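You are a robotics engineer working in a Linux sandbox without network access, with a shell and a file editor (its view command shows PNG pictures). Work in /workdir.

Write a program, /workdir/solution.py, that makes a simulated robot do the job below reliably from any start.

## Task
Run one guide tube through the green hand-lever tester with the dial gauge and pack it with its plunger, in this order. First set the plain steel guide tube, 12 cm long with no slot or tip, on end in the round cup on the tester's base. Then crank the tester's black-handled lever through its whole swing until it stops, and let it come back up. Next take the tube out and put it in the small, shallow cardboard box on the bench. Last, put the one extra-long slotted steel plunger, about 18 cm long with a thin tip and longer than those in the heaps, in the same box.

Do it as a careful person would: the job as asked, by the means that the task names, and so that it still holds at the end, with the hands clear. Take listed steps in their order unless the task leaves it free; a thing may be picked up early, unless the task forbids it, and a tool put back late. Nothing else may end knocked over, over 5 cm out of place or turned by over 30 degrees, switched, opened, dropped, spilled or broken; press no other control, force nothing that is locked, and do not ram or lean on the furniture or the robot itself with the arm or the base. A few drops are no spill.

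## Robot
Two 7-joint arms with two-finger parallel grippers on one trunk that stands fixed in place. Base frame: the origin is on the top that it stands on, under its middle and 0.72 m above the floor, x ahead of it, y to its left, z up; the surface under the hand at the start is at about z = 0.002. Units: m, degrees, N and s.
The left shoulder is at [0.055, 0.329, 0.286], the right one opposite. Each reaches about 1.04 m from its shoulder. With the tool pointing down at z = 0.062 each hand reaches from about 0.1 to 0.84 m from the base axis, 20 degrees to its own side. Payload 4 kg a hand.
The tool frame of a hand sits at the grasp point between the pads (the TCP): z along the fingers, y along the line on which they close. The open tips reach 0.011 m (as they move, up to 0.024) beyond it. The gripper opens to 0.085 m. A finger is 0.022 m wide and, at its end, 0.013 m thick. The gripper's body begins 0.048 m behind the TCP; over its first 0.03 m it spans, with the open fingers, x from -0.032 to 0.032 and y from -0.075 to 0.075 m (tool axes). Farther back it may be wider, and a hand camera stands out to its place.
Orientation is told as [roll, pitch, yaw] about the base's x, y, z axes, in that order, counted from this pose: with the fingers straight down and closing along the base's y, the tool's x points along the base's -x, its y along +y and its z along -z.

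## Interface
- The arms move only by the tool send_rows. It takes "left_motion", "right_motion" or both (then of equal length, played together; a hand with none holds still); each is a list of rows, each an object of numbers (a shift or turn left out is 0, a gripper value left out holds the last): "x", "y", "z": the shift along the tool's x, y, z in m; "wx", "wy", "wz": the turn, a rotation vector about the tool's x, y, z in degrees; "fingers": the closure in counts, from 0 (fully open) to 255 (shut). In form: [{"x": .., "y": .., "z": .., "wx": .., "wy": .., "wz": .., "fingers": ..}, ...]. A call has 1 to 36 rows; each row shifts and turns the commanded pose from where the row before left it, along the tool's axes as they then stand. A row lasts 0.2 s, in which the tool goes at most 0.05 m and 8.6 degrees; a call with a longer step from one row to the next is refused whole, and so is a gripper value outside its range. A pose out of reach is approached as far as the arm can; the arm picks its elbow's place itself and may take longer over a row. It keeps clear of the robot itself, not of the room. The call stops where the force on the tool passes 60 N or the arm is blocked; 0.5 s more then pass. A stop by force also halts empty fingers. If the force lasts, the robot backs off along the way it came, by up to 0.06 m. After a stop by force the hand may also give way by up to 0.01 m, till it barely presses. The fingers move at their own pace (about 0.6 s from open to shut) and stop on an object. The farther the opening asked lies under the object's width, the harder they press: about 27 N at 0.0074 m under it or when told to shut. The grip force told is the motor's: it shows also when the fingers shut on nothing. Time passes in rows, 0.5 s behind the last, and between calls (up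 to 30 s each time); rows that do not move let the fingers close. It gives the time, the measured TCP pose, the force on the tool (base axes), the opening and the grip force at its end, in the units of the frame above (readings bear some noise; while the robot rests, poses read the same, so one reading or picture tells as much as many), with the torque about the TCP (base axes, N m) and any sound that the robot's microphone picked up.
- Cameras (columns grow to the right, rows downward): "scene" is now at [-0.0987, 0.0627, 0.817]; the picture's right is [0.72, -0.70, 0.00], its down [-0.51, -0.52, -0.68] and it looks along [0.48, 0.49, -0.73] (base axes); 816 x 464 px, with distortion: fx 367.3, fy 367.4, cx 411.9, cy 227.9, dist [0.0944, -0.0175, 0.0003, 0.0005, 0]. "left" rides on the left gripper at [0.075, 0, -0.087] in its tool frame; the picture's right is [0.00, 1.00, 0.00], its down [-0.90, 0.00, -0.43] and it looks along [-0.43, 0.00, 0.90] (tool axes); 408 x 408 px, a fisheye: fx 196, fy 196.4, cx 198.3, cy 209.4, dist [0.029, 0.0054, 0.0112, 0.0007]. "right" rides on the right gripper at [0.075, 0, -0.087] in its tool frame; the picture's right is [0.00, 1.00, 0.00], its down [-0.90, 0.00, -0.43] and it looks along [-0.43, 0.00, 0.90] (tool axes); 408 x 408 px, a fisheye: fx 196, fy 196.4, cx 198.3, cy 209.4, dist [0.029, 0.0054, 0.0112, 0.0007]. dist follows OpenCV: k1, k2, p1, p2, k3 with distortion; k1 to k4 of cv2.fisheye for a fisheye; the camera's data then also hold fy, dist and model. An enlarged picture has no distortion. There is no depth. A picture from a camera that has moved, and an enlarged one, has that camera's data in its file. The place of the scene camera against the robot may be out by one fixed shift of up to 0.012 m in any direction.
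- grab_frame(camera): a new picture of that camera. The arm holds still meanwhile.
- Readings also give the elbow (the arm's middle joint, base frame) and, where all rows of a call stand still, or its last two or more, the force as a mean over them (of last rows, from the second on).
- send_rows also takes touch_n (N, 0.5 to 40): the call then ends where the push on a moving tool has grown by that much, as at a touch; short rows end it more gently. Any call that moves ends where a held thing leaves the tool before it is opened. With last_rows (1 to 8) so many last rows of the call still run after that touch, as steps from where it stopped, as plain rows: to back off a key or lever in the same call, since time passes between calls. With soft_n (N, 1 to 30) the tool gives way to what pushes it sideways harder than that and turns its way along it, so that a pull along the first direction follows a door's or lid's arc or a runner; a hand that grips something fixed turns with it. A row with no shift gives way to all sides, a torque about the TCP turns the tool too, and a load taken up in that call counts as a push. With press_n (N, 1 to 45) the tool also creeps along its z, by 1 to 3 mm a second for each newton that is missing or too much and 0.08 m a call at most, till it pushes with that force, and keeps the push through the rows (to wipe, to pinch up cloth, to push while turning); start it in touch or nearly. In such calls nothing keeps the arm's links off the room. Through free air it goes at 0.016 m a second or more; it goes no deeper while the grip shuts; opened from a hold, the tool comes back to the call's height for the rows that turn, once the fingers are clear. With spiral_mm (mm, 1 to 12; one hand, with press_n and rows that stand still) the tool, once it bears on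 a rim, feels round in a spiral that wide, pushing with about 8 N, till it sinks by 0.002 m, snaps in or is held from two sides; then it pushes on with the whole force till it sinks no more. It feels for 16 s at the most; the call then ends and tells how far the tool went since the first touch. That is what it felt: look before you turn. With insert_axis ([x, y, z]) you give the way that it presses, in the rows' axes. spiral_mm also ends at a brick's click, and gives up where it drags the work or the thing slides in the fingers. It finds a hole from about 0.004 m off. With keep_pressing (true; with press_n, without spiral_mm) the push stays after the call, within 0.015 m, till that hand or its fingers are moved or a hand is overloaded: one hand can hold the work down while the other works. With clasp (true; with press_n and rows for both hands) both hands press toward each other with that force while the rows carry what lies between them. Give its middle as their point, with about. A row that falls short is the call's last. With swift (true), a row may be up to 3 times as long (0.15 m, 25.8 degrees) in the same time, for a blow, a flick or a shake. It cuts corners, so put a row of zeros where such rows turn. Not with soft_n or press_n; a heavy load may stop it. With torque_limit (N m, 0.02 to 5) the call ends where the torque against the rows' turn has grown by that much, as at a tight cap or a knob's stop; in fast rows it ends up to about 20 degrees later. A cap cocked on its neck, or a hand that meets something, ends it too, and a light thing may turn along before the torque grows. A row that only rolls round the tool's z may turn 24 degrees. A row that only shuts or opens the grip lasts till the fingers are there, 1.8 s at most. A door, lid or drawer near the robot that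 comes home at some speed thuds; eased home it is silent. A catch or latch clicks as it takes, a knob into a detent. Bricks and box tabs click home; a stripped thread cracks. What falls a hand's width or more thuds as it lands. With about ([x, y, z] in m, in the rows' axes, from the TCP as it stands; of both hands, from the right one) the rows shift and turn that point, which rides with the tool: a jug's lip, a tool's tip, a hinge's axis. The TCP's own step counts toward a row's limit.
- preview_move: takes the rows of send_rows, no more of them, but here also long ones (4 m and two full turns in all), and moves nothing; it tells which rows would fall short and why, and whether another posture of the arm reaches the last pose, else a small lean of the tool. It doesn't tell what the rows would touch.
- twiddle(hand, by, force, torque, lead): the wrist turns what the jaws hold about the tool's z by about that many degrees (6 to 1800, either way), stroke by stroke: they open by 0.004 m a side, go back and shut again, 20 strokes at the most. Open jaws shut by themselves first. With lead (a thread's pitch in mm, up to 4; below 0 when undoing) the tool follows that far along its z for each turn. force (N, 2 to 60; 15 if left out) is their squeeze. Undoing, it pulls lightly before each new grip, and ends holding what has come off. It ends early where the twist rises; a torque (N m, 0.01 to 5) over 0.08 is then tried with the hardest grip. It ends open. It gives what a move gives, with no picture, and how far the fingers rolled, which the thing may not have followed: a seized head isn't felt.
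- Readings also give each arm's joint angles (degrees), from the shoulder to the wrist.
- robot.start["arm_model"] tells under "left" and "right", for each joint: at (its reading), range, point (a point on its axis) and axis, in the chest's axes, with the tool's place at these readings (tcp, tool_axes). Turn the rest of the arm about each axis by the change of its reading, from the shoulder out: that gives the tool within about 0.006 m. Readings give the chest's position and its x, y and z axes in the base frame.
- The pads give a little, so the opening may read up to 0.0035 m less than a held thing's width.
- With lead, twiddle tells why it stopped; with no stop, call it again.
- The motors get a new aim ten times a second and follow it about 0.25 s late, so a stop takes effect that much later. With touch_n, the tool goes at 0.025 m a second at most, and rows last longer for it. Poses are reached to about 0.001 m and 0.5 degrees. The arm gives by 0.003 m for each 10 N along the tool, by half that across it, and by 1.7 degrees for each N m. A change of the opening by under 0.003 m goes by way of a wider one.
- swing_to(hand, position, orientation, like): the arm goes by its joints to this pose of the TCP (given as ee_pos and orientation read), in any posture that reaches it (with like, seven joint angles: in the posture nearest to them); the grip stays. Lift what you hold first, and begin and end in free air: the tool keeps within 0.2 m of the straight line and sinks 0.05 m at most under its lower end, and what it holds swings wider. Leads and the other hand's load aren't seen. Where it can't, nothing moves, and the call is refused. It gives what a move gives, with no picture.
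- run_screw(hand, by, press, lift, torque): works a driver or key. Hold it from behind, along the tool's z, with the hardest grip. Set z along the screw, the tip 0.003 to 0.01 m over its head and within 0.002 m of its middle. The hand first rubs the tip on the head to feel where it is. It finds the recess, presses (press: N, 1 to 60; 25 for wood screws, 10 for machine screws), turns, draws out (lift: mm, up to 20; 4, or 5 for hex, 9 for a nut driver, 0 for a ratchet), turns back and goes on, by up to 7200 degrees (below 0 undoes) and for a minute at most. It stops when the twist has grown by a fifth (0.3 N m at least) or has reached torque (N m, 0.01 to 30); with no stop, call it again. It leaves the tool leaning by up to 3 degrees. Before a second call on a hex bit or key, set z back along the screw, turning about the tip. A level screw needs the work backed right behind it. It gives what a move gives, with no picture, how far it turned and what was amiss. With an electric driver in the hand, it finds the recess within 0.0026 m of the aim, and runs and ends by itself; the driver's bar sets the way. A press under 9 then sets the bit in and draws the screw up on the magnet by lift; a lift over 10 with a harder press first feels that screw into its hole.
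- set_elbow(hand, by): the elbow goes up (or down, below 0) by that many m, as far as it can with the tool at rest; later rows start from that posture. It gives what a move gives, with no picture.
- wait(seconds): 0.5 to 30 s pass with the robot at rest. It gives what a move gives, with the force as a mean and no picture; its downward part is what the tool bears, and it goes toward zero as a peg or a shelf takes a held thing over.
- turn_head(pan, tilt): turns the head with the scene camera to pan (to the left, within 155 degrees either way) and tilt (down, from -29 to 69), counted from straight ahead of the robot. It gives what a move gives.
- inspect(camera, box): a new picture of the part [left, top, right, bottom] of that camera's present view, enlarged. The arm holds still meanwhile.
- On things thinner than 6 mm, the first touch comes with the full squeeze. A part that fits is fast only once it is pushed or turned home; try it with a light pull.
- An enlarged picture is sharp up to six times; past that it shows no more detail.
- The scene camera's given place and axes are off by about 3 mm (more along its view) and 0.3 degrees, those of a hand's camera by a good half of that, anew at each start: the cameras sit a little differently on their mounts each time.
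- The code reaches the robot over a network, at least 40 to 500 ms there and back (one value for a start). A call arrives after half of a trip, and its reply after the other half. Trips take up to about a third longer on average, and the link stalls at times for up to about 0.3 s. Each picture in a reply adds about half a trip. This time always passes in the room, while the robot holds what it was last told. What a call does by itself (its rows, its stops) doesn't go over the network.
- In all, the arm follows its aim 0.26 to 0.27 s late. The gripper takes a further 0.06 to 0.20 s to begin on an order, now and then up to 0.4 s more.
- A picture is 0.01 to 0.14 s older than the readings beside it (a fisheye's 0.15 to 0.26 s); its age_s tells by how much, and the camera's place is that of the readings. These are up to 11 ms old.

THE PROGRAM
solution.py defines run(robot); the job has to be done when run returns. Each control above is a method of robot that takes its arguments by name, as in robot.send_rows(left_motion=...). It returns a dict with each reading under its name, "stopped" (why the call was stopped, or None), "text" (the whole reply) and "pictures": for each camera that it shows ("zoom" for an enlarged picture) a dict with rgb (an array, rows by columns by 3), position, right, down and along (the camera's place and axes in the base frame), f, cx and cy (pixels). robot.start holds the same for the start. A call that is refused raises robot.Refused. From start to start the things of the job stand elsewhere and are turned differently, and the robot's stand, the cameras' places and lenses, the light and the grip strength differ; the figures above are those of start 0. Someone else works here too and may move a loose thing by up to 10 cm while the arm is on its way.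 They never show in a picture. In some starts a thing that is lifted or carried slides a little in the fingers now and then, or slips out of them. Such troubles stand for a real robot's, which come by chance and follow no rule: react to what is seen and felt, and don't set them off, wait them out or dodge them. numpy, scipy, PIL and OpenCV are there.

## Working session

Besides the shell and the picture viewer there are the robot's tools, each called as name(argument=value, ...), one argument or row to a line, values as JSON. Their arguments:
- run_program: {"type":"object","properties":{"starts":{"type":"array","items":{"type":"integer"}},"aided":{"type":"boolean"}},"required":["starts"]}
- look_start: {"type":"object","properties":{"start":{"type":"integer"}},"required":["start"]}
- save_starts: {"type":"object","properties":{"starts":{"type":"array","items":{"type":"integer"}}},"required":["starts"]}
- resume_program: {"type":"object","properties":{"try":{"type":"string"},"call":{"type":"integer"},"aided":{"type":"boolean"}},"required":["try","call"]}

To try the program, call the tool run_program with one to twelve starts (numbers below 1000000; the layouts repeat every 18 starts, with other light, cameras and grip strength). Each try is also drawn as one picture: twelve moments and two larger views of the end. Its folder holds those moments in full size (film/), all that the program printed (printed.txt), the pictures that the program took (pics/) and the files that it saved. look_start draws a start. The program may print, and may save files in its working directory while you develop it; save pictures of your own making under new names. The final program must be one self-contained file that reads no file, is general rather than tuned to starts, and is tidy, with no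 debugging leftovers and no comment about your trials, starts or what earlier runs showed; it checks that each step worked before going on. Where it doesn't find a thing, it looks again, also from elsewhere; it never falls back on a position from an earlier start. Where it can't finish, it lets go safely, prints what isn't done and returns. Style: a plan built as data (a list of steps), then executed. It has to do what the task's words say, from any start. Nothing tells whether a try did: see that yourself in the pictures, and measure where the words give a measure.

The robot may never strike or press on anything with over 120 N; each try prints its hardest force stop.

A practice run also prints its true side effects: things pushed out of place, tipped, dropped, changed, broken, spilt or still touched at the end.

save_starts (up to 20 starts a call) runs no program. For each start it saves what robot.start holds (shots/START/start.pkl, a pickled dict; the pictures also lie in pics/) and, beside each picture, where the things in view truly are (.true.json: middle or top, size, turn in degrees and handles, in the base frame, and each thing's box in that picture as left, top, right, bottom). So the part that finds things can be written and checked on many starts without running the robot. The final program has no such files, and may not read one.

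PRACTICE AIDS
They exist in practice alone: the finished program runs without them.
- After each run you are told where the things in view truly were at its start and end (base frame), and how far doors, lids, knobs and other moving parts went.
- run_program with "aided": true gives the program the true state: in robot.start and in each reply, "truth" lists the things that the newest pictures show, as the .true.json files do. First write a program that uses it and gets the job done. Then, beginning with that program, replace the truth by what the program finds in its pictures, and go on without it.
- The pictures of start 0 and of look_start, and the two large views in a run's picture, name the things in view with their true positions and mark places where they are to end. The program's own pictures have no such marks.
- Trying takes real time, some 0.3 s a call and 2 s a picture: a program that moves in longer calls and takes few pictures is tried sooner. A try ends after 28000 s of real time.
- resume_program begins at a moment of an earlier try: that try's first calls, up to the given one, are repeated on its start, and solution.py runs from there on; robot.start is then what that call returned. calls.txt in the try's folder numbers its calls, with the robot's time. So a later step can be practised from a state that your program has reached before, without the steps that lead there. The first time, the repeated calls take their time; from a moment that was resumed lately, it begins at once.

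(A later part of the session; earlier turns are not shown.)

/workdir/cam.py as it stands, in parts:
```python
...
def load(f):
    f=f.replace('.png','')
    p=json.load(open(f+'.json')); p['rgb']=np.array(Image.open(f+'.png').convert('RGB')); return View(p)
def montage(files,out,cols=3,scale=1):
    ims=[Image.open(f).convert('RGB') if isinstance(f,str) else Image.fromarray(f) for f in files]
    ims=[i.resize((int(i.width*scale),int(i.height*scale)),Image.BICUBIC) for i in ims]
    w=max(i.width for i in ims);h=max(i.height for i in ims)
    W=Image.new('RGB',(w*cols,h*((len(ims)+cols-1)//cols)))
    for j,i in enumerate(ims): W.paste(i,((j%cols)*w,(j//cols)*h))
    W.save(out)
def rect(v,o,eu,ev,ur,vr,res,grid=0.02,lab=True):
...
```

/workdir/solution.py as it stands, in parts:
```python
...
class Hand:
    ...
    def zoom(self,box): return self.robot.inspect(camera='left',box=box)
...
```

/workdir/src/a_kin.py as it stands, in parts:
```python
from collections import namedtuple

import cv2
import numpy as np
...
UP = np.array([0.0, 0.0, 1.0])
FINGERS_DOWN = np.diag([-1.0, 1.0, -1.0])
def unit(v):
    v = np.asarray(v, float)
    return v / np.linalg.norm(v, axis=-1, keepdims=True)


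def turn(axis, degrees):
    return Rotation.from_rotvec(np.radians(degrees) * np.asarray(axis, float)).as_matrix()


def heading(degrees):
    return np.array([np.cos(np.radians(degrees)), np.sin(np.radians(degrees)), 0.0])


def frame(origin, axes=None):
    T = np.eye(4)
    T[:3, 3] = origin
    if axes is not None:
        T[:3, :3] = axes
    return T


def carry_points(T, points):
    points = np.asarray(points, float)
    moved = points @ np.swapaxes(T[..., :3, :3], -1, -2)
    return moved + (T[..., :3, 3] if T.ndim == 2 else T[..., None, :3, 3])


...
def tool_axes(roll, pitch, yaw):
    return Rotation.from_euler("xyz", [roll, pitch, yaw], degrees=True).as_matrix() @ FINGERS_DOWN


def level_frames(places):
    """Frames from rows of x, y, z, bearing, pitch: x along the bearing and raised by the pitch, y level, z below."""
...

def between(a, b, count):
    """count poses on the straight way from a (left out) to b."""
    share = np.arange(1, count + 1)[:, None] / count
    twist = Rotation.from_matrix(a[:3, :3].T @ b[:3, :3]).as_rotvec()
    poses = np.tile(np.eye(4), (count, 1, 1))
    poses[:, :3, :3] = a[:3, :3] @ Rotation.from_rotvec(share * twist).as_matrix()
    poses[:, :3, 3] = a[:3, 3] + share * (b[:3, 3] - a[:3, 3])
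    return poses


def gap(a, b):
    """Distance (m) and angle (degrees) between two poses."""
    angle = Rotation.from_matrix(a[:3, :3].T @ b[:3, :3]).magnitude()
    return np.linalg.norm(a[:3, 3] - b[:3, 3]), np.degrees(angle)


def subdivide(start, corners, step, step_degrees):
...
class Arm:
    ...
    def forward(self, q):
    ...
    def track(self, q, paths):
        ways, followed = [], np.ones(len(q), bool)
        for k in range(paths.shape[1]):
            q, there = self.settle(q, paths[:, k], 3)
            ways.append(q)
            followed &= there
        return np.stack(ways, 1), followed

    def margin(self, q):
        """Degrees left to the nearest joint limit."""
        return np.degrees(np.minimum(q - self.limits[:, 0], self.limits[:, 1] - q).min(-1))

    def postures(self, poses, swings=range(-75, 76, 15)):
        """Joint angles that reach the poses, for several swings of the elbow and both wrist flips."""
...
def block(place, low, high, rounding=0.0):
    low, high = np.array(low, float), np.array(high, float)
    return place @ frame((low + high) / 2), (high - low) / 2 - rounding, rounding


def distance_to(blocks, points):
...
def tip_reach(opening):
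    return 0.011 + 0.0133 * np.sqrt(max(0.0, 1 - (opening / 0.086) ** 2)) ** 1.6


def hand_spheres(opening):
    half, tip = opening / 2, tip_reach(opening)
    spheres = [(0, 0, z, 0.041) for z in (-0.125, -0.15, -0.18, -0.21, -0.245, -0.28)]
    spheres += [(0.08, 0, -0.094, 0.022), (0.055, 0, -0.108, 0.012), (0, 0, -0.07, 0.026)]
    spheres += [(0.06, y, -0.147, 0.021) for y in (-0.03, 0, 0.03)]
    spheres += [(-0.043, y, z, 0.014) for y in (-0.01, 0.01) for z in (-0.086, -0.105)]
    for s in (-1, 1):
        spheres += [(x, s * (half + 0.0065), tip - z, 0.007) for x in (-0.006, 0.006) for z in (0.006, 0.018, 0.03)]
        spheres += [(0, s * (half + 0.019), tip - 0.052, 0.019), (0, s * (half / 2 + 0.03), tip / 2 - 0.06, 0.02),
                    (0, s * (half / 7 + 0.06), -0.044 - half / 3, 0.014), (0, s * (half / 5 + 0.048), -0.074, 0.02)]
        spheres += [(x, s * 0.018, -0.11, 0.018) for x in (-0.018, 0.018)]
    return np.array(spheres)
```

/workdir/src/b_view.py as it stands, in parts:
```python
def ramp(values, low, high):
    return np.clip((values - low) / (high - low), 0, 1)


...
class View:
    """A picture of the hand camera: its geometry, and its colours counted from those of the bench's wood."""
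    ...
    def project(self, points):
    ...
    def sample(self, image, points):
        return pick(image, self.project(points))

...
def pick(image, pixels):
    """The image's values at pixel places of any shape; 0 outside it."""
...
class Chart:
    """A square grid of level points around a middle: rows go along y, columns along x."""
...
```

```bash
cd /workdir; cat > t5.py <<'E'
from dev import *
I=[]
for s,k in ((0,0),(0,1),(0,2),(0,3),(0,7),(6,0),(6,1),(6,2),(6,3),(6,7),(11,0),(11,1),(4,1),(4,2)):
    Z=sorted(glob.glob('runs/006_start%d/pics/*_zoom.png'%s))
    im=np.array(Image.open(Z[k]).convert('RGB'))[90:380,172:228]
    I.append(cv2.resize((255*(im/255.)**.75).astype(np.uint8),None,fx=2.5,fy=2.5,interpolation=cv2.INTER_CUBIC))
montage(I,'pics/m.png',14)
E
python3 t5.py; cat runs/006_start0/pics/015_zoom.json
```

```text
{"position": [0.2704, 0.2092, 0.1946], "right": [-0.0045, 1.0, 0.0002], "down": [0.9953, 0.0044, 0.0965], "along": [0.0965, 0.0006, -0.9953], "f": 277.4, "cx": 200.5, "cy": 224.1, "age_s": 0.251}
```

View /workdir/pics/m.png

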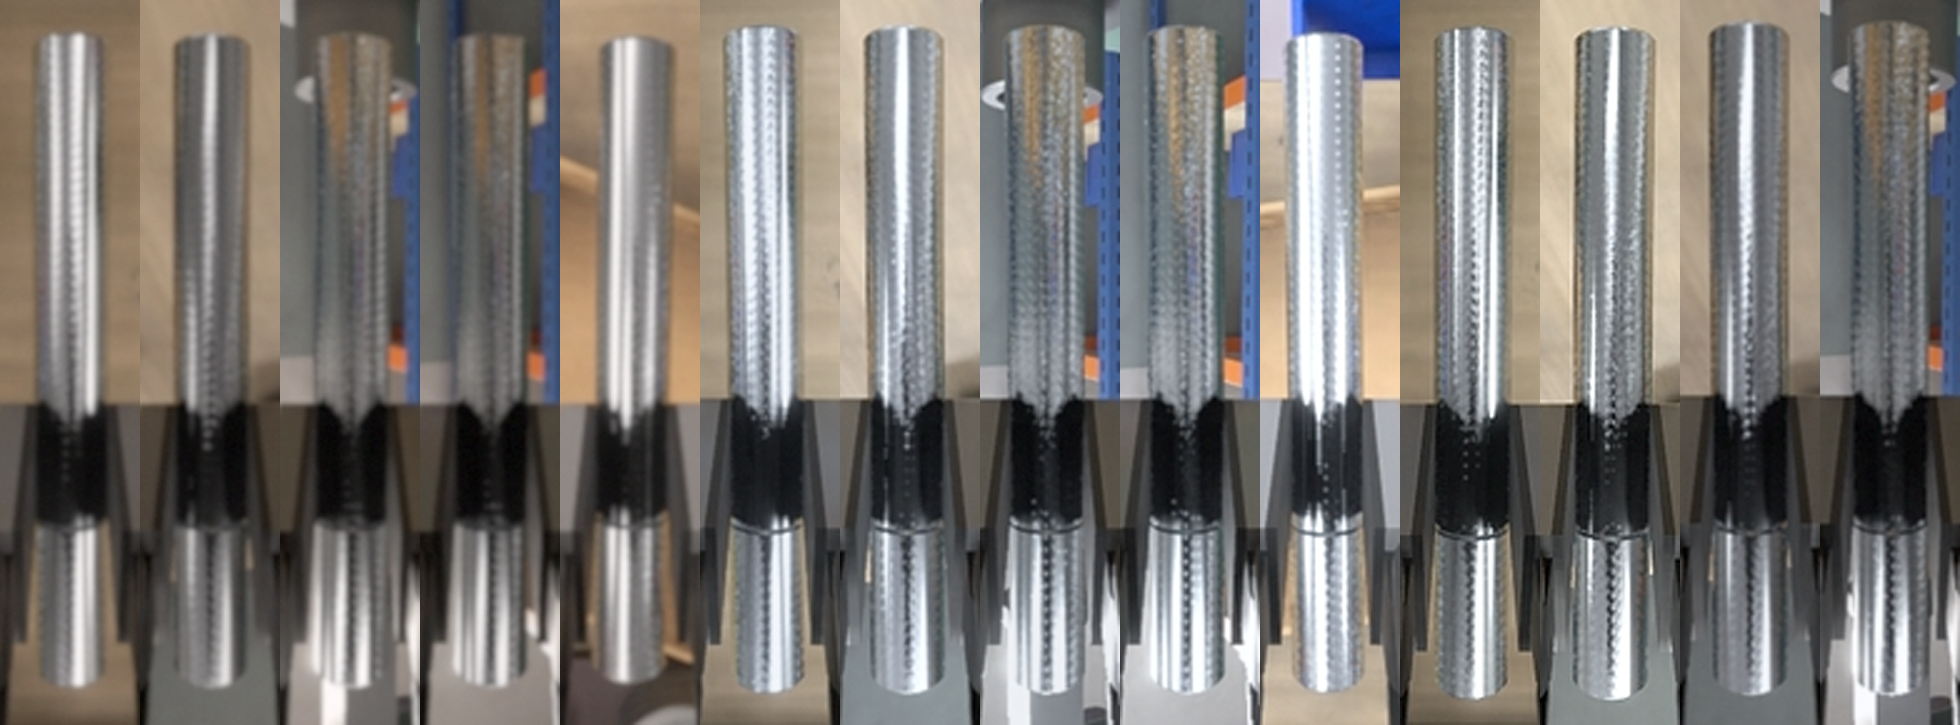

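```bash
cd /workdir; cat src/a_kin.py > solution.py; cat >> solution.py <<'E'
def run(robot):
    arm=Arm(robot.start,'left')
    def go(T,ref):
        q,_=arm.postures([T],range(-75,76,5)); q=q[np.argmin(np.abs(np.degrees(q)-ref).sum(1))]
        e=Rotation.from_matrix(T[:3,:3]@FINGERS_DOWN).as_euler('xyz',degrees=True)
        r=robot.swing_to(hand='left',position=T[:3,3].tolist(),orientation=e.tolist(),like=np.degrees(q).tolist())
        print(r['left_ee_pos'],r['left_orientation'])
    go(arm.forward(np.radians([[0,0,0,91,0,89,91.]]))[0][0],[0,0,0,91,0,89,91.])
    go(level_frames([0.4,0.05,0.42,0,-40]),[30,20,0,90,0,90,0])
    robot.turn_head(pan=0,tilt=36)
    for o in (0.085,0.028,0.014):
        robot.send_rows(left_motion=[dict(fingers=int(round(255*(1-o/0.085))))])
        robot.inspect(camera='scene',box=[330,150,500,280])
E
```

```text
(no output)
```

run_program(
  starts=[1],
  aided=true,
)

```text
start 1: the program crashed; ended at 6 s after 1 calls; force stops 0; side effects: tester lever was not taken as far as it goes; picture: runs/007_start1/film.png
truly, at the start (base frame, m): guide tube middle [0.341, 0.31, 0.007], turned 90.0 degrees; tester's cup top [0.36, 0.635, 0.039], turned 90.0 degrees; tester lever middle [0.303, 0.677, 0.445], turned to -0.0 degrees (shut 0.0, open 80.0); pack box top [0.654, 0.417, 0.004], turned -88.0 degrees; long plunger middle [0.23, 0.343, 0.01], turned -90.0 degrees; tester ram middle [0.36, 0.635, 0.334], slid to -0.0 (shut 0.0, open 0.06); slotted plunger middle [0.393, -0.326, 0.019], turned 73.0 degrees; slotted plunger middle [0.391, -0.233, 0.029], turned -85.0 degrees; slotted plunger middle [0.409, -0.445, 0.04], turned 60.0 degrees; slotted plunger middle [0.381, -0.373, 0.011], turned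 -55.0 degrees; small striker middle [0.454, -0.275, 0.025], turned -49.0 degrees; wide chrome muzzle middle [0.409, -0.512, 0.053], turned 156.0 degrees; slotted plunger middle [0.298, -0.303, 0.011], turned 135.0 degrees; small striker middle [0.299, -0.369, 0.008], turned -94.0 degrees; small striker middle [0.519, -0.372, 0.042], turned -109.0 degrees; slotted plunger middle [0.346, -0.274, 0.011], turned -19.0 degrees
truly, at the end (base frame, m): guide tube middle [0.341, 0.31, 0.007], turned 90.0 degrees; tester's cup top [0.36, 0.635, 0.039], turned 90.0 degrees; pack box top [0.654, 0.417, 0.004], turned -88.0 degrees; long plunger middle [0.23, 0.343, 0.01], turned -90.0 degrees; tester ram middle [0.36, 0.635, 0.334], slid to -0.0 (shut 0.0, open 0.06); slotted plunger middle [0.393, -0.326, 0.019], turned 73.0 degrees; slotted plunger middle [0.391, -0.233, 0.029], turned -85.0 degrees; slotted plunger middle [0.409, -0.445, 0.04], turned 60.0 degrees; slotted plunger middle [0.381, -0.373, 0.011], turned -55.0 degrees; small striker middle [0.454, -0.275, 0.025], turned -49.0 degrees; wide chrome muzzle middle [0.409, -0.512, 0.053], turned 156.0 degrees; slotted plunger middle [0.298, -0.303, 0.011], turned 135.0 degrees; small striker middle [0.299, -0.369, 0.008], turned -94.0 degrees; small striker middle [0.519, -0.372, 0.042], turned -109.0 degrees; slotted plunger middle [0.346, -0.274, 0.011], turned -19.0 degrees; slotted plunger middle [0.383, -0.241, 0.011], turned -98.0 degrees
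truly, parts that move: tester lever turns from 0 (shut) to 80 (open) degrees: -0 at the start, -0 to -0 on the way, -0 at the end; tester ram slides from 0 (shut) to 60 (open) mm: -0 at the start, -0 to -0 on the way, -0 at the end
[0.3739, 0.3289, 0.3912] [0.2, 0.1, 89.2]
Traceback (most recent call last):
  File "solution.py", line 206, in run
    go(level_frames([0.4,0.05,0.42,0,-40]),[30,20,0,90,0,90,0])
    ~~^^^^^^^^^^^^^^^^^^^^^^^^^^^^^^^^^^^^^^^^^^^^^^^^^^^^^^^^^
  File "solution.py", line 201, in go
    q,_=arm.postures([T],range(-75,76,5)); q=q[np.argmin(np.abs(np.degrees(q)-ref).sum(1))]
                                               ~~~~~~~~~^^^^^^^^^^^^^^^^^^^^^^^^^^^^^^^^^^
ValueError: attempt to get argmin of an empty sequence
```

```bash
cd /workdir; cat src/a_kin.py > solution.py; cat >> solution.py <<'E'
def run(robot):
    arm=Arm(robot.start,'left')
    def go(q):
        T=arm.forward(q[None])[0][0]
        e=Rotation.from_matrix(T[:3,:3]@FINGERS_DOWN).as_euler('xyz',degrees=True)
        r=robot.swing_to(hand='left',position=T[:3,3].tolist(),orientation=e.tolist(),like=np.degrees(q).tolist())
        print(r['left_ee_pos'],r['left_orientation'])
    go(np.radians([0,0,0,91,0,89,91.]))
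    T=level_frames([0.4,0.05,0.42,0,-40])
    P=[T@frame((0,0,0),turn((1,0,0),a)) for a in range(-90,91,15)]
    q,i=arm.postures(P); k=arm.margin(q).argmax(); print(i[k],np.degrees(q[k]))
    go(q[k])
    robot.turn_head(pan=0,tilt=36)
    for o in (0.085,0.028,0.014):
        robot.send_rows(left_motion=[dict(fingers=int(round(255*(1-o/0.085))))])
        robot.inspect(camera='scene',box=[320,150,500,310])
E
python3 - <<'E'
from dev import *
arm=Arm(pickle.load(open('shots/1/start.pkl','rb')),'left')
T=level_frames([0.4,0.05,0.42,0,-40])
P=[T@frame((0,0,0),turn((1,0,0),a)) for a in range(-90,91,15)]
q,i=arm.postures(P); k=arm.margin(q).argmax(); print(i[k],np.degrees(q[k]),arm.forward(q[k:k+1])[1])
E
```

```text
2 [-41.8727  50.1434 -85.6617  92.517  -17.0318  63.2785 -50.0814] [[[0.06   0.3301 0.1575]
  [0.0564 0.334  0.2858]
  [0.1724 0.4466 0.4206]
  [0.2899 0.5514 0.5603]
  [0.4281 0.3957 0.5473]
  [0.4997 0.3181 0.5383]
  [0.4457 0.1731 0.4744]]]
```

```bash
cd /workdir; sed -i 's/q,i=arm.postures(P); k=/q,i=arm.postures(P,range(-30,31,10)); k=/' solution.py
```

```text
(no output)
```

run_program(
  starts=[1],
  aided=true,
)

```text
start 1: the program ran to its end; ended at 18 s after 9 calls; force stops 0; side effects: tester lever was not taken as far as it goes; picture: runs/008_start1/film.png
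truly, at the start (base frame, m): guide tube middle [0.341, 0.31, 0.007], turned 90.0 degrees; tester's cup top [0.36, 0.635, 0.039], turned 90.0 degrees; tester lever middle [0.303, 0.677, 0.445], turned to -0.0 degrees (shut 0.0, open 80.0); pack box top [0.654, 0.417, 0.004], turned -88.0 degrees; long plunger middle [0.23, 0.343, 0.01], turned -90.0 degrees; tester ram middle [0.36, 0.635, 0.334], slid to -0.0 (shut 0.0, open 0.06); slotted plunger middle [0.393, -0.326, 0.019], turned 73.0 degrees; slotted plunger middle [0.391, -0.233, 0.029], turned -85.0 degrees; slotted plunger middle [0.409, -0.445, 0.04], turned 60.0 degrees; slotted plunger middle [0.381, -0.373, 0.011], turned -55.0 degrees; small striker middle [0.454, -0.275, 0.025], turned -49.0 degrees; wide chrome muzzle middle [0.409, -0.512, 0.053], turned 156.0 degrees; slotted plunger middle [0.298, -0.303, 0.011], turned 135.0 degrees; small striker middle [0.299, -0.369, 0.008], turned -94.0 degrees; small striker middle [0.519, -0.372, 0.042], turned -109.0 degrees; slotted plunger middle [0.346, -0.274, 0.011], turned -19.0 degrees
truly, at the end (base frame, m): guide tube middle [0.341, 0.31, 0.007], turned 90.0 degrees; tester's cup top [0.36, 0.635, 0.039], turned 90.0 degrees; pack box top [0.654, 0.417, 0.004], turned -88.0 degrees; long plunger middle [0.23, 0.343, 0.01], turned -90.0 degrees; slotted plunger middle [0.393, -0.326, 0.019], turned 73.0 degrees; slotted plunger middle [0.391, -0.233, 0.029], turned -85.0 degrees; slotted plunger middle [0.409, -0.445, 0.04], turned 60.0 degrees; slotted plunger middle [0.381, -0.373, 0.011], turned -55.0 degrees; red sleeve middle [0.343, -0.039, 0.053], turned -100.0 degrees; small striker middle [0.454, -0.275, 0.025], turned -49.0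 degrees; wide chrome muzzle middle [0.409, -0.512, 0.053], turned 156.0 degrees; slotted plunger middle [0.298, -0.303, 0.011], turned 135.0 degrees; thin tube middle [0.401, -0.281, 0.008], turned 72.0 degrees; small striker middle [0.299, -0.369, 0.008], turned -94.0 degrees; small striker middle [0.519, -0.372, 0.042], turned -109.0 degrees; slotted plunger middle [0.346, -0.274, 0.011], turned -19.0 degrees
truly, parts that move: tester lever turns from 0 (shut) to 80 (open) degrees: -0 at the start, -0 to -0 on the way, -0 at the end; tester ram slides from 0 (shut) to 60 (open) mm: -0 at the start, -0 to -0 on the way, -0 at the end
[0.3744, 0.3291, 0.3918] [-0.1, 0.0, 89.0]
2 [-34.0802717   32.72022574 -56.14382943  92.78220128 -42.27409652
  75.8569485  -28.01816233]
[0.3997, 0.0499, 0.4201] [60.0, -40.0, -179.8]
```

```bash
cd /workdir; cat > t5.py <<'E'
from cam import *
import glob
exec(open('src/a_kin.py').read())
T=frame([0.3997, 0.0499, 0.4201],tool_axes(60.0, -40.0, -179.8))
I=[]
for f,o in zip(sorted(glob.glob('runs/008_start1/pics/*zoom.png')),(.085,.028,.014)):
    v=load(f); I.append(rect(v,T[:3,3],T[:3,1],T[:3,2],(-.09,.09),(-.13,.04),.0003,.01))
    for x,y,z,r in hand_spheres(o):
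        if abs(x)<.03: cv2.circle(I[-1],(int((y+.09)/.0003),int((.04-z)/.0003)),int(r/.0003),(0,255,255),1)
montage(I,'pics/m.png',3)
E
python3 t5.py
```

```text
(no output)
```

View /workdir/pics/m.png

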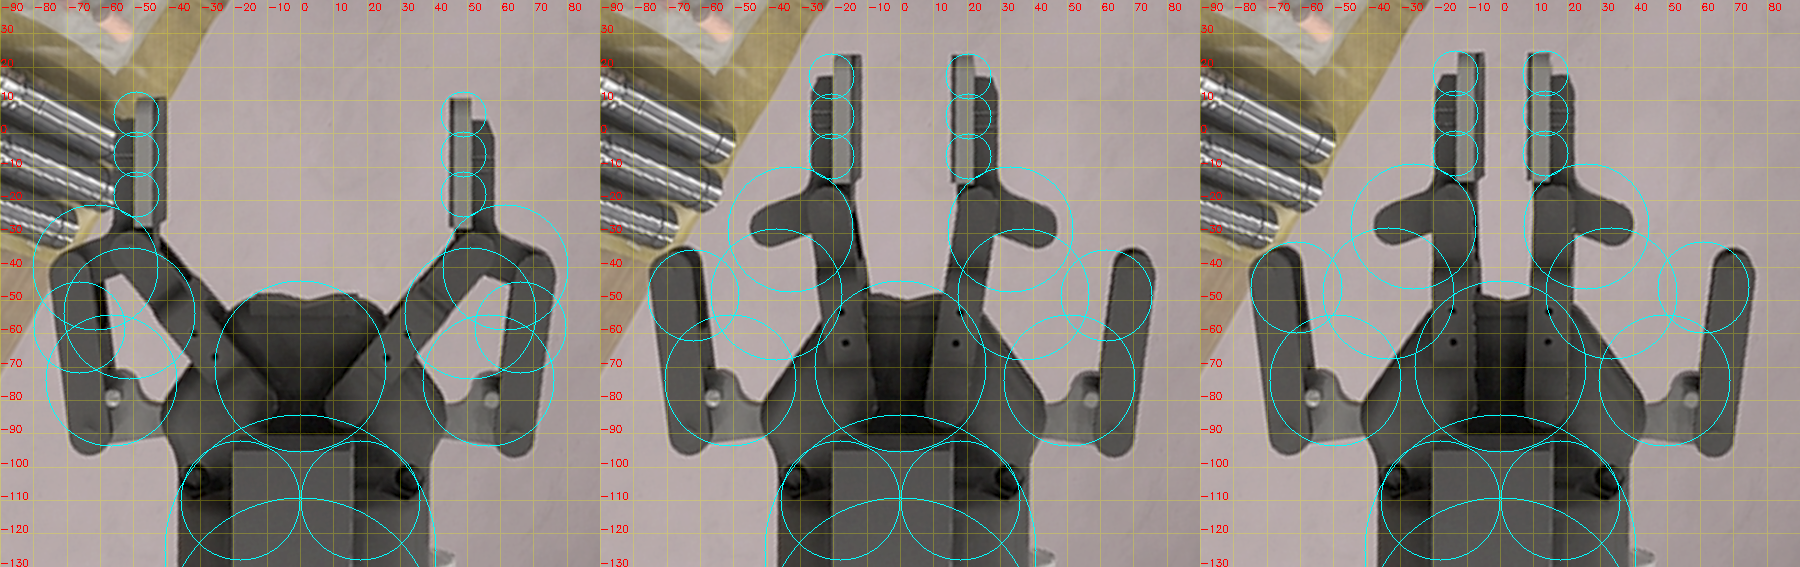

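```bash
cd /workdir; python3 - <<'E'
s=open('src/a_kin.py').read()
i=s.index("def hand_spheres")
s=s[:i]+'''def hand_spheres(opening):
    """Rows of x, y, z, radius in the tool frame that cover the wrist, the camera and the gripper."""
    half, tip = opening / 2, tip_reach(opening)
    spheres = [(0, 0, z, 0.042) for z in (-0.12, -0.15, -0.18, -0.21, -0.245, -0.28)]
    spheres += [(0.08, 0, -0.094, 0.022), (0.055, 0, -0.108, 0.012), (-0.038, 0, -0.096, 0.024)]
    spheres += [(0.06, y, -0.147, 0.021) for y in (-0.03, 0, 0.03)]
    for side in (-1, 1):
        spheres += [(x, side * (half + 0.007), tip - z, 0.0075) for x in (-0.005, 0.005) for z in (0.007, 0.019, 0.031)]
        spheres += [(0, side * (half + y), tip - 0.052, 0.012) for y in (0.009, 0.021)]
        spheres += [(x, side * (half / 2 + 0.012), tip / 2 - 0.058, 0.013) for x in (-0.009, 0.009)]
        spheres += [(0, side * 0.066, z, 0.013) for z in (-0.046, -0.066, -0.086)]
        spheres += [(0, side * 0.016, -0.078, 0.032)]
    return np.array(spheres)
'''
s=s.replace('''def between(a, b, count):''','''def place_of(T):
    """The inverse of level_frames."""
    ahead = unit(np.cross(UP, T[:3, 1]))
    return np.r_[T[:3, 3], np.degrees([np.arctan2(ahead[1], ahead[0]), np.arctan2(T[2, 0], T[:3, 0] @ ahead)])]


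def between(a, b, count):''')
s=s.replace('''def frame(origin, axes=None):''','''def bearing_of(T):
    return np.degrees(np.arctan2(T[1, 0], T[0, 0]))


def wrap(degrees):
    return (degrees + 180) % 360 - 180


def frame(origin, axes=None):''')
s=s.replace("from collections import namedtuple\n","from collections import namedtuple\nfrom itertools import product\n")
open('src/a_kin.py','w').write(s)
E
cat > src/b_things.py <<'E'


# A rod is a row of cylinders (from, to, radius) along its x; it is gripped at x = balance.
Rod = namedtuple("Rod", "name parts balance")
TUBE = Rod("guide tube", ((-0.059, 0.059, 0.007),), -0.008)
PLUNGER = Rod("long plunger", ((-0.0925, 0.0225, 0.01), (0.0225, 0.0925, 0.0035)), -0.028)

# Cuboids are a low and a high corner in the thing's own frame, which lies on the bench.
BOX = (-0.0935, -0.0585, 0.0), (0.0935, 0.0585, 0.048)
BOX_FLOOR = 0.004
BOX_WALLS = [((x * 0.093 - 0.001, -0.0585, 0), (x * 0.093 + 0.001, 0.0585, 0.048)) for x in (-1, 1)]
BOX_WALLS += [((-0.0935, y * 0.058 - 0.001, 0), (0.0935, y * 0.058 + 0.001, 0.048)) for y in (-1, 1)]
STRIP = (-0.128, -0.026, 0.0), (0.128, 0.026, 0.012)
STRIP_PARTS = [STRIP, ((-0.1, -0.022, 0), (0.1, 0.022, 0.051)), ((-0.042, -0.018, 0), (0.042, 0.018, 0.102))]

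# The tester's frame lies under the cup, with x pointing away from the column.
PLATE = (-0.13, -0.066, 0.0), (0.059, 0.066, 0.022)
TESTER_PARTS = [((-0.13, -0.066, -0.05), (0.059, 0.066, 0.015)), ((-0.12, -0.027, 0), (-0.068, 0.027, 0.37)),
                ((-0.12, -0.04, 0.287), (0.042, 0.055, 0.373)), ((-0.015, -0.015, 0.224), (0.015, 0.015, 0.44)),
                ((-0.02, -0.02, 0), (0.02, 0.02, 0.064))]
CUP_FLOOR, CUP_RIM, CUP_INNER, CUP_OUTER = 0.039, 0.063, 0.0143, 0.0197
LEVER_PIVOT, LEVER_REST, LEVER_SWING = (-0.045, 0.042, 0.329), -5.6, 80.0
HANDLE = Rod("lever handle", ((0.122, 0.219, 0.012),), 0.18)


def diameter(rod):
    return 2 * rod.parts[0][2]


def rod_spheres(rod):
    return np.array([(x, 0, 0, radius) for first, last, radius in rod.parts
                     for x in np.linspace(first + radius, last - radius, 7)])


def lever_frame(tester, angle):
    """The frame at the pivot with x along the lever, cranked by the angle."""
    return tester @ frame(LEVER_PIVOT, turn((0, 1, 0), LEVER_REST + angle - 90))
E
cat > src/d_plan.py <<'E'


HOME = np.radians([0, 0, 0, 90, 0, 90, 90])
FINGER_GAP = 0.044


def strain(margin, least, ample):
    """0 for an ample margin, rising to 1 at the least that will do; endless below that."""
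    return np.where(margin < least, np.inf, ramp(margin, ample, least) ** 2)


def hold_for(rod, tilt, backward=False, deeper=0.0):
    """The rod's frame in the tool frame, for a leaning hand whose fingertips end just short of the rod's far side."""
    lean, radius = np.radians(tilt), diameter(rod) / 2
    rise = tip_reach(2 * radius) * np.cos(lean) + 0.011 * np.sin(lean) + 0.0015 - radius - deeper
    along = rod.balance - (-1 if backward else 1) * rise * np.tan(lean)
    return np.linalg.inv(level_frames([along, 0, rise, 180 * backward, tilt])) @ level_frames(np.zeros(5))


def lying_spot(place, lift):
    """A spot is three places of a rod, from the one where the carrying ends to the one where it rests."""
    return np.array(place) + np.array([[0, 0, lift, 0, 0], [0, 0, 0.02, 0, 0], [0, 0, 0, 0, 0]])


def standing_spot(middle, bearing):
    back = 0.09 * heading(bearing)
    return np.array([[*(middle + by), bearing, -90] for by in (back + 0.042 * UP, 0.042 * UP, 0 * UP)])


def resample(places, count):
    """Evenly spread places along the lines through the given ones."""
    steps = np.diff(places, axis=0)
    length = np.r_[0, np.cumsum(np.linalg.norm(steps * [1, 1, 1, 0.002, 0.002], axis=1) + 1e-6)]
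    return np.stack([np.interp(np.linspace(0, length[-1], count), length, column) for column in np.transpose(places)], 1)


def crossing(start, end, via, height, long_way):
    """Places that take a rod up, over a point to the side of the straight line, and down, turning it on the way."""
    swing = wrap(end[3] - start[3])
    end = np.r_[end[:3], start[3] + swing - long_way * np.copysign(360, swing), end[4]]
    corners = np.array([start, start, (start + end) / 2, end, end])
    corners[1:4, 2] = np.maximum(corners[1:4, 2], height)
    corners[2, :2] += via
    return resample(corners, 24)


class Bench:
    """What the pictures have shown of the bench, and the room that it leaves the arm."""

    def __init__(self, arm):
        self.arm = arm
        self.tester = self.strip = self.box = None
        self.rods = {}
        self.chart = Chart(arm.foot + [0.36, 0.03, 0], 0.45, 0.005, 0.0)
        self.bare = np.zeros(self.chart.points.shape[:2], bool)

    def note_bare(self, view):
        self.bare |= view.sample(view.bare * view.open, self.chart.points) > 0.9

    def bare_around(self, points):
        """How far the wood is bare around points, not counting the rods."""
        disc = cv2.getStructuringElement(cv2.MORPH_ELLIPSE, (7, 7))
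        bare = cv2.morphologyEx(self.bare.astype(np.uint8), cv2.MORPH_CLOSE, disc)
        reach = cv2.distanceTransform(bare, cv2.DIST_L2, 3) * self.chart.step
        return pick(reach, (points[..., :2] - self.chart.points[0, 0, :2]) / self.chart.step)

    def blocks(self, without=()):
        found = [block(frame(self.arm.foot), (-1, -2, -1), (2, -0.48, 0.8))]
        for name, place, parts in (("tester", self.tester, TESTER_PARTS), ("strip", self.strip, STRIP_PARTS),
                                   ("box", self.box, BOX_WALLS)):
            if place is not None and name not in without:
                found += [block(place, *part) for part in parts]
        if self.tester is not None and HANDLE not in without:
            found.append(block(lever_frame(self.tester, 0), (0, -0.013, -0.013), (0.222, 0.013, 0.013), 0.012))
        for rod, place in self.rods.items():
            if rod not in without:
                found += [block(place, (a, -r, -r), (b, r, r), r) for a, b, r in rod.parts]
        return found

    def room(self, frames, spheres, without=(), floor=-0.01):
        """The distance from spheres that ride on the frames to the nearest thing."""
        centres = carry_points(frames, spheres[:, :3])
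        shoulder = block(frame(self.arm.foot), (-0.052, -0.052, -0.1), (0.052, 0.052, 0.345), 0.052)
        nearest = np.minimum(distance_to(self.blocks(without) + [shoulder], centres), centres[..., 2] - floor)
        return (nearest - spheres[:, 3]).min(-1)

    def arm_room(self, q, without=()):
        _, joints, _ = self.arm.forward(q.reshape(-1, 7))
        share = np.linspace(0, 1, 7)[:, None]
        points = np.concatenate([joints[:, [a]] + share * (joints[:, [b]] - joints[:, [a]]) for a, b in ((1, 3), (3, 5))], 1)
        nearest = np.minimum(distance_to(self.blocks({"strip", "box", TUBE, PLUNGER, *without}), points), points[..., 2] - 0.06)
        return nearest.min(1).reshape(q.shape[:-1]) - 0.06

    def follow(self, q, paths, least=6.0, without=()):
        """The cost of leading the tool along paths from postures, and the postures that it ends in."""
        ways, followed = self.arm.track(q, paths)
        cost = np.where(followed, strain(self.arm.margin(ways).min(1), least, 25), np.inf)
        good = np.isfinite(cost)
        cost[good] += strain(self.arm_room(ways[good][:, 1::2], without).min(1), 0.015, 0.07)
        return cost + 0.02 * np.abs(np.diff(ways, axis=1)).sum((1, 2)), ways[:, -1]

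    def best_entry(self, paths, costs, q_now, without=()):
        """Of several paths of the tool: the cost and number of the best, and the posture to begin it in."""
        usable = np.flatnonzero(np.isfinite(costs))
        q, index = self.arm.postures(paths[usable, 0]) if len(usable) else ([], [])
        if not len(q):
            return np.inf, None, None
        total = costs[usable[index]] + self.follow(q, paths[usable[index]], without=without)[0]
        total += 0.15 * np.abs(q - q_now).max(1) + 0.1 * np.abs(q - HOME)[:, [2, 4]].sum(1)
        best = total.argmin()
        return total[best], usable[index[best]], q[best]

    def carries(self, rod, hold, start, spots, vias, heights):
        """Ways to bring a held rod from a place to rest on one of the spots: (cost, spot number, rod's places)."""
        options = list(product(range(len(spots)), vias, heights, (0, 1)))
        ways = np.array([crossing(start, spots[k][0][0], via, height, long_way) for k, via, height, long_way in options])
        index = np.array([option[0] for option in options])
        frames, grip = level_frames(ways), np.linalg.inv(hold)
        hand = hand_spheres(diameter(rod) + 0.012)
        rooms = np.minimum(self.room(frames @ grip, hand, {rod}), self.room(frames, rod_spheres(rod), {rod}, 0.0))
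        ends = np.array([resample(spot, 6) for spot, _ in spots])
        ends_room = self.room(level_frames(ends) @ grip, hand, {"box", TUBE, PLUNGER}).min(1)
        cost = (strain(ends_room, 0.004, 0.03) + [extra for _, extra in spots])[index]
        cost += strain(rooms.min(1) + np.maximum(0, 0.02 - rooms[:, 0]), 0.014, 0.03)
        danger = 1 + 15 * ways[:, 1:, 2] + 5 * ramp(self.bare_around(ways[:, 1:]), 0.06, 0.02)
        cost += 0.5 * (danger * np.linalg.norm(np.diff(ways[..., :3], axis=1), axis=-1)).sum(1)
        return cost, index, np.concatenate([ways, ends[index, 1:]], 1)

    def swing_is_clear(self, a, b, opening):
        count = int(np.degrees(np.abs(b - a).max()) / 3) + 3
        q = np.linspace(a, b, count)
        tools = self.arm.forward(q)[0]
        path = tools[:, :3, 3]
        astray = np.linalg.norm(path[:, None] - np.linspace(path[0], path[-1], 20), axis=-1).min(1).max()
        if astray > 0.17 or path[:, 2].min() < min(path[0, 2], path[-1, 2]) - 0.035:
            return False
        rooms = np.minimum(self.room(tools, hand_spheres(opening), floor=0.06), self.arm_room(q))
        gain = 0.001 * np.arange(count) - 0.003
        return (rooms >= np.minimum(0.03, np.minimum(rooms[0] + gain, rooms[-1] + gain[::-1]))).all()

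    def routes(self, start, goal, opening):
        """Lists of postures that lead an empty hand to the goal by clear swings, the shortest first."""
        if self.swing_is_clear(start, goal, opening):
            yield [goal]
        random = np.random.default_rng(0)
        vias = start + random.uniform(0, 1, (600, 1)) * (goal - start)
        vias[:, :6] += random.uniform(0, 1, (600, 1)) * (HOME - vias)[:, :6]
        vias += random.uniform(0, 0.5, (600, 1)) * random.normal(size=vias.shape)
        rooms = np.minimum(self.room(self.arm.forward(vias)[0], hand_spheres(opening), floor=0.06), self.arm_room(vias))
        vias = vias[(rooms > 0.05) & (self.arm.margin(vias) > 10)]
        vias = vias[np.argsort(np.abs(vias - start).max(1) + np.abs(vias - goal).max(1))]
        firsts, lasts = [], []
        for via in vias:
            first, last = self.swing_is_clear(start, via, opening), self.swing_is_clear(via, goal, opening)
            if first and last:
                yield [via, goal]
            firsts += [via] * bool(first)
            lasts += [via] * bool(last)
        for first, last in product(firsts[:20], lasts[:20]):
            if self.swing_is_clear(first, last, opening):
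                yield [first, last, goal]
E
cat > src/e_hand.py <<'E'


class Setback(Exception):
    """A step didn't go as planned."""


class Hand:
    """The left arm with its gripper and camera."""

    def __init__(self, robot):
        self.robot, self.reading = robot, robot.start
        self.arm = Arm(robot.start, "left")
        self.first_view = View(robot.start["pictures"]["left"], self.pose, self.width)

    @property
    def pose(self):
        return frame(self.reading["left_ee_pos"], tool_axes(*self.reading["left_orientation"]))

    @property
    def q(self):
        return np.radians(self.reading["left_joint angles"])

    @property
    def width(self):
        return self.reading["left_grip_width"]

    def holds(self, rod):
        return -0.004 < self.width - diameter(rod) < 0.0025

    def look(self, points=None):
        """A new picture, enlarged around the points if there are any."""
        if points is None:
            picture = self.robot.grab_frame(camera="left")["pictures"]["left"]
        else:
            pixels = self.first_view.project(carry_points(self.first_view.tool @ np.linalg.inv(self.pose), points))
            middle, half = (pixels.min(0) + pixels.max(0)) / 2, max(np.ptp(pixels, axis=0).max() / 2, 34)
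            box = np.clip(np.r_[middle - half, middle + half], 0, len(self.first_view.open))
            picture = self.robot.inspect(camera="left", box=[int(edge) for edge in box])["pictures"]["zoom"]
        return View(picture, self.pose, self.width, self.first_view.wood)

    def grip(self, opening):
        self.reading = self.robot.send_rows(left_motion=[{"fingers": round(255 * (1 - opening / 0.085))}])

    def swing(self, q):
        pose = self.arm.forward(q[None])[0][0]
        angles = Rotation.from_matrix(pose[:3, :3] @ FINGERS_DOWN).as_euler("xyz", degrees=True)
        self.reading = self.robot.swing_to(hand="left", position=pose[:3, 3].tolist(), orientation=angles.tolist(),
                                           like=np.degrees(q).tolist())
        if self.reading["stopped"]:
            raise Setback("a swing was stopped: " + self.reading["stopped"])

    def glide(self, corners, step=0.02, touch=None):
        """Leads the tool through poses, easing in and out; tells whether a touch ended the move."""
        dense = np.concatenate([[self.pose], subdivide(self.pose, corners, step / 6, 1.0)])
        effort = np.r_[0, np.cumsum([max(far / step, angle / 5) for far, angle in map(gap, dense, dense[1:])])]
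        count = int(np.ceil(effort[-1] + 2))
        pace = np.minimum(np.minimum(np.arange(count) + 1, count - np.arange(count)), 3)
        marks = np.searchsorted(effort, np.cumsum(pace) / pace.sum() * effort[-1] - 1e-9)
        poses = dense[np.r_[0, np.minimum(marks, len(dense) - 1)]]
        rows = []
        for change in np.linalg.inv(poses[:-1]) @ poses[1:]:
            values = np.r_[change[:3, 3], Rotation.from_matrix(change[:3, :3]).as_rotvec(degrees=True)]
            rows.append(dict(zip(("x", "y", "z", "wx", "wy", "wz"), values.tolist())))
        rows += [{"x": 0.0}] * 2
        options = {} if touch is None else {"touch_n": touch}
        for part in np.array_split(np.arange(len(rows)), -(-len(rows) // 36)):
            self.reading = self.robot.send_rows(left_motion=[rows[k] for k in part], **options)
            why = self.reading["stopped"]
            if why and "as much as was asked" in why:
                return True
            if why:
                raise Setback("a move was stopped: " + why)
        far, angle = gap(self.pose, corners[-1])
        if far > 0.012 or angle > 4:
            raise Setback("the hand fell short of its aim")
        return False
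E
```

```text
(no output)
```

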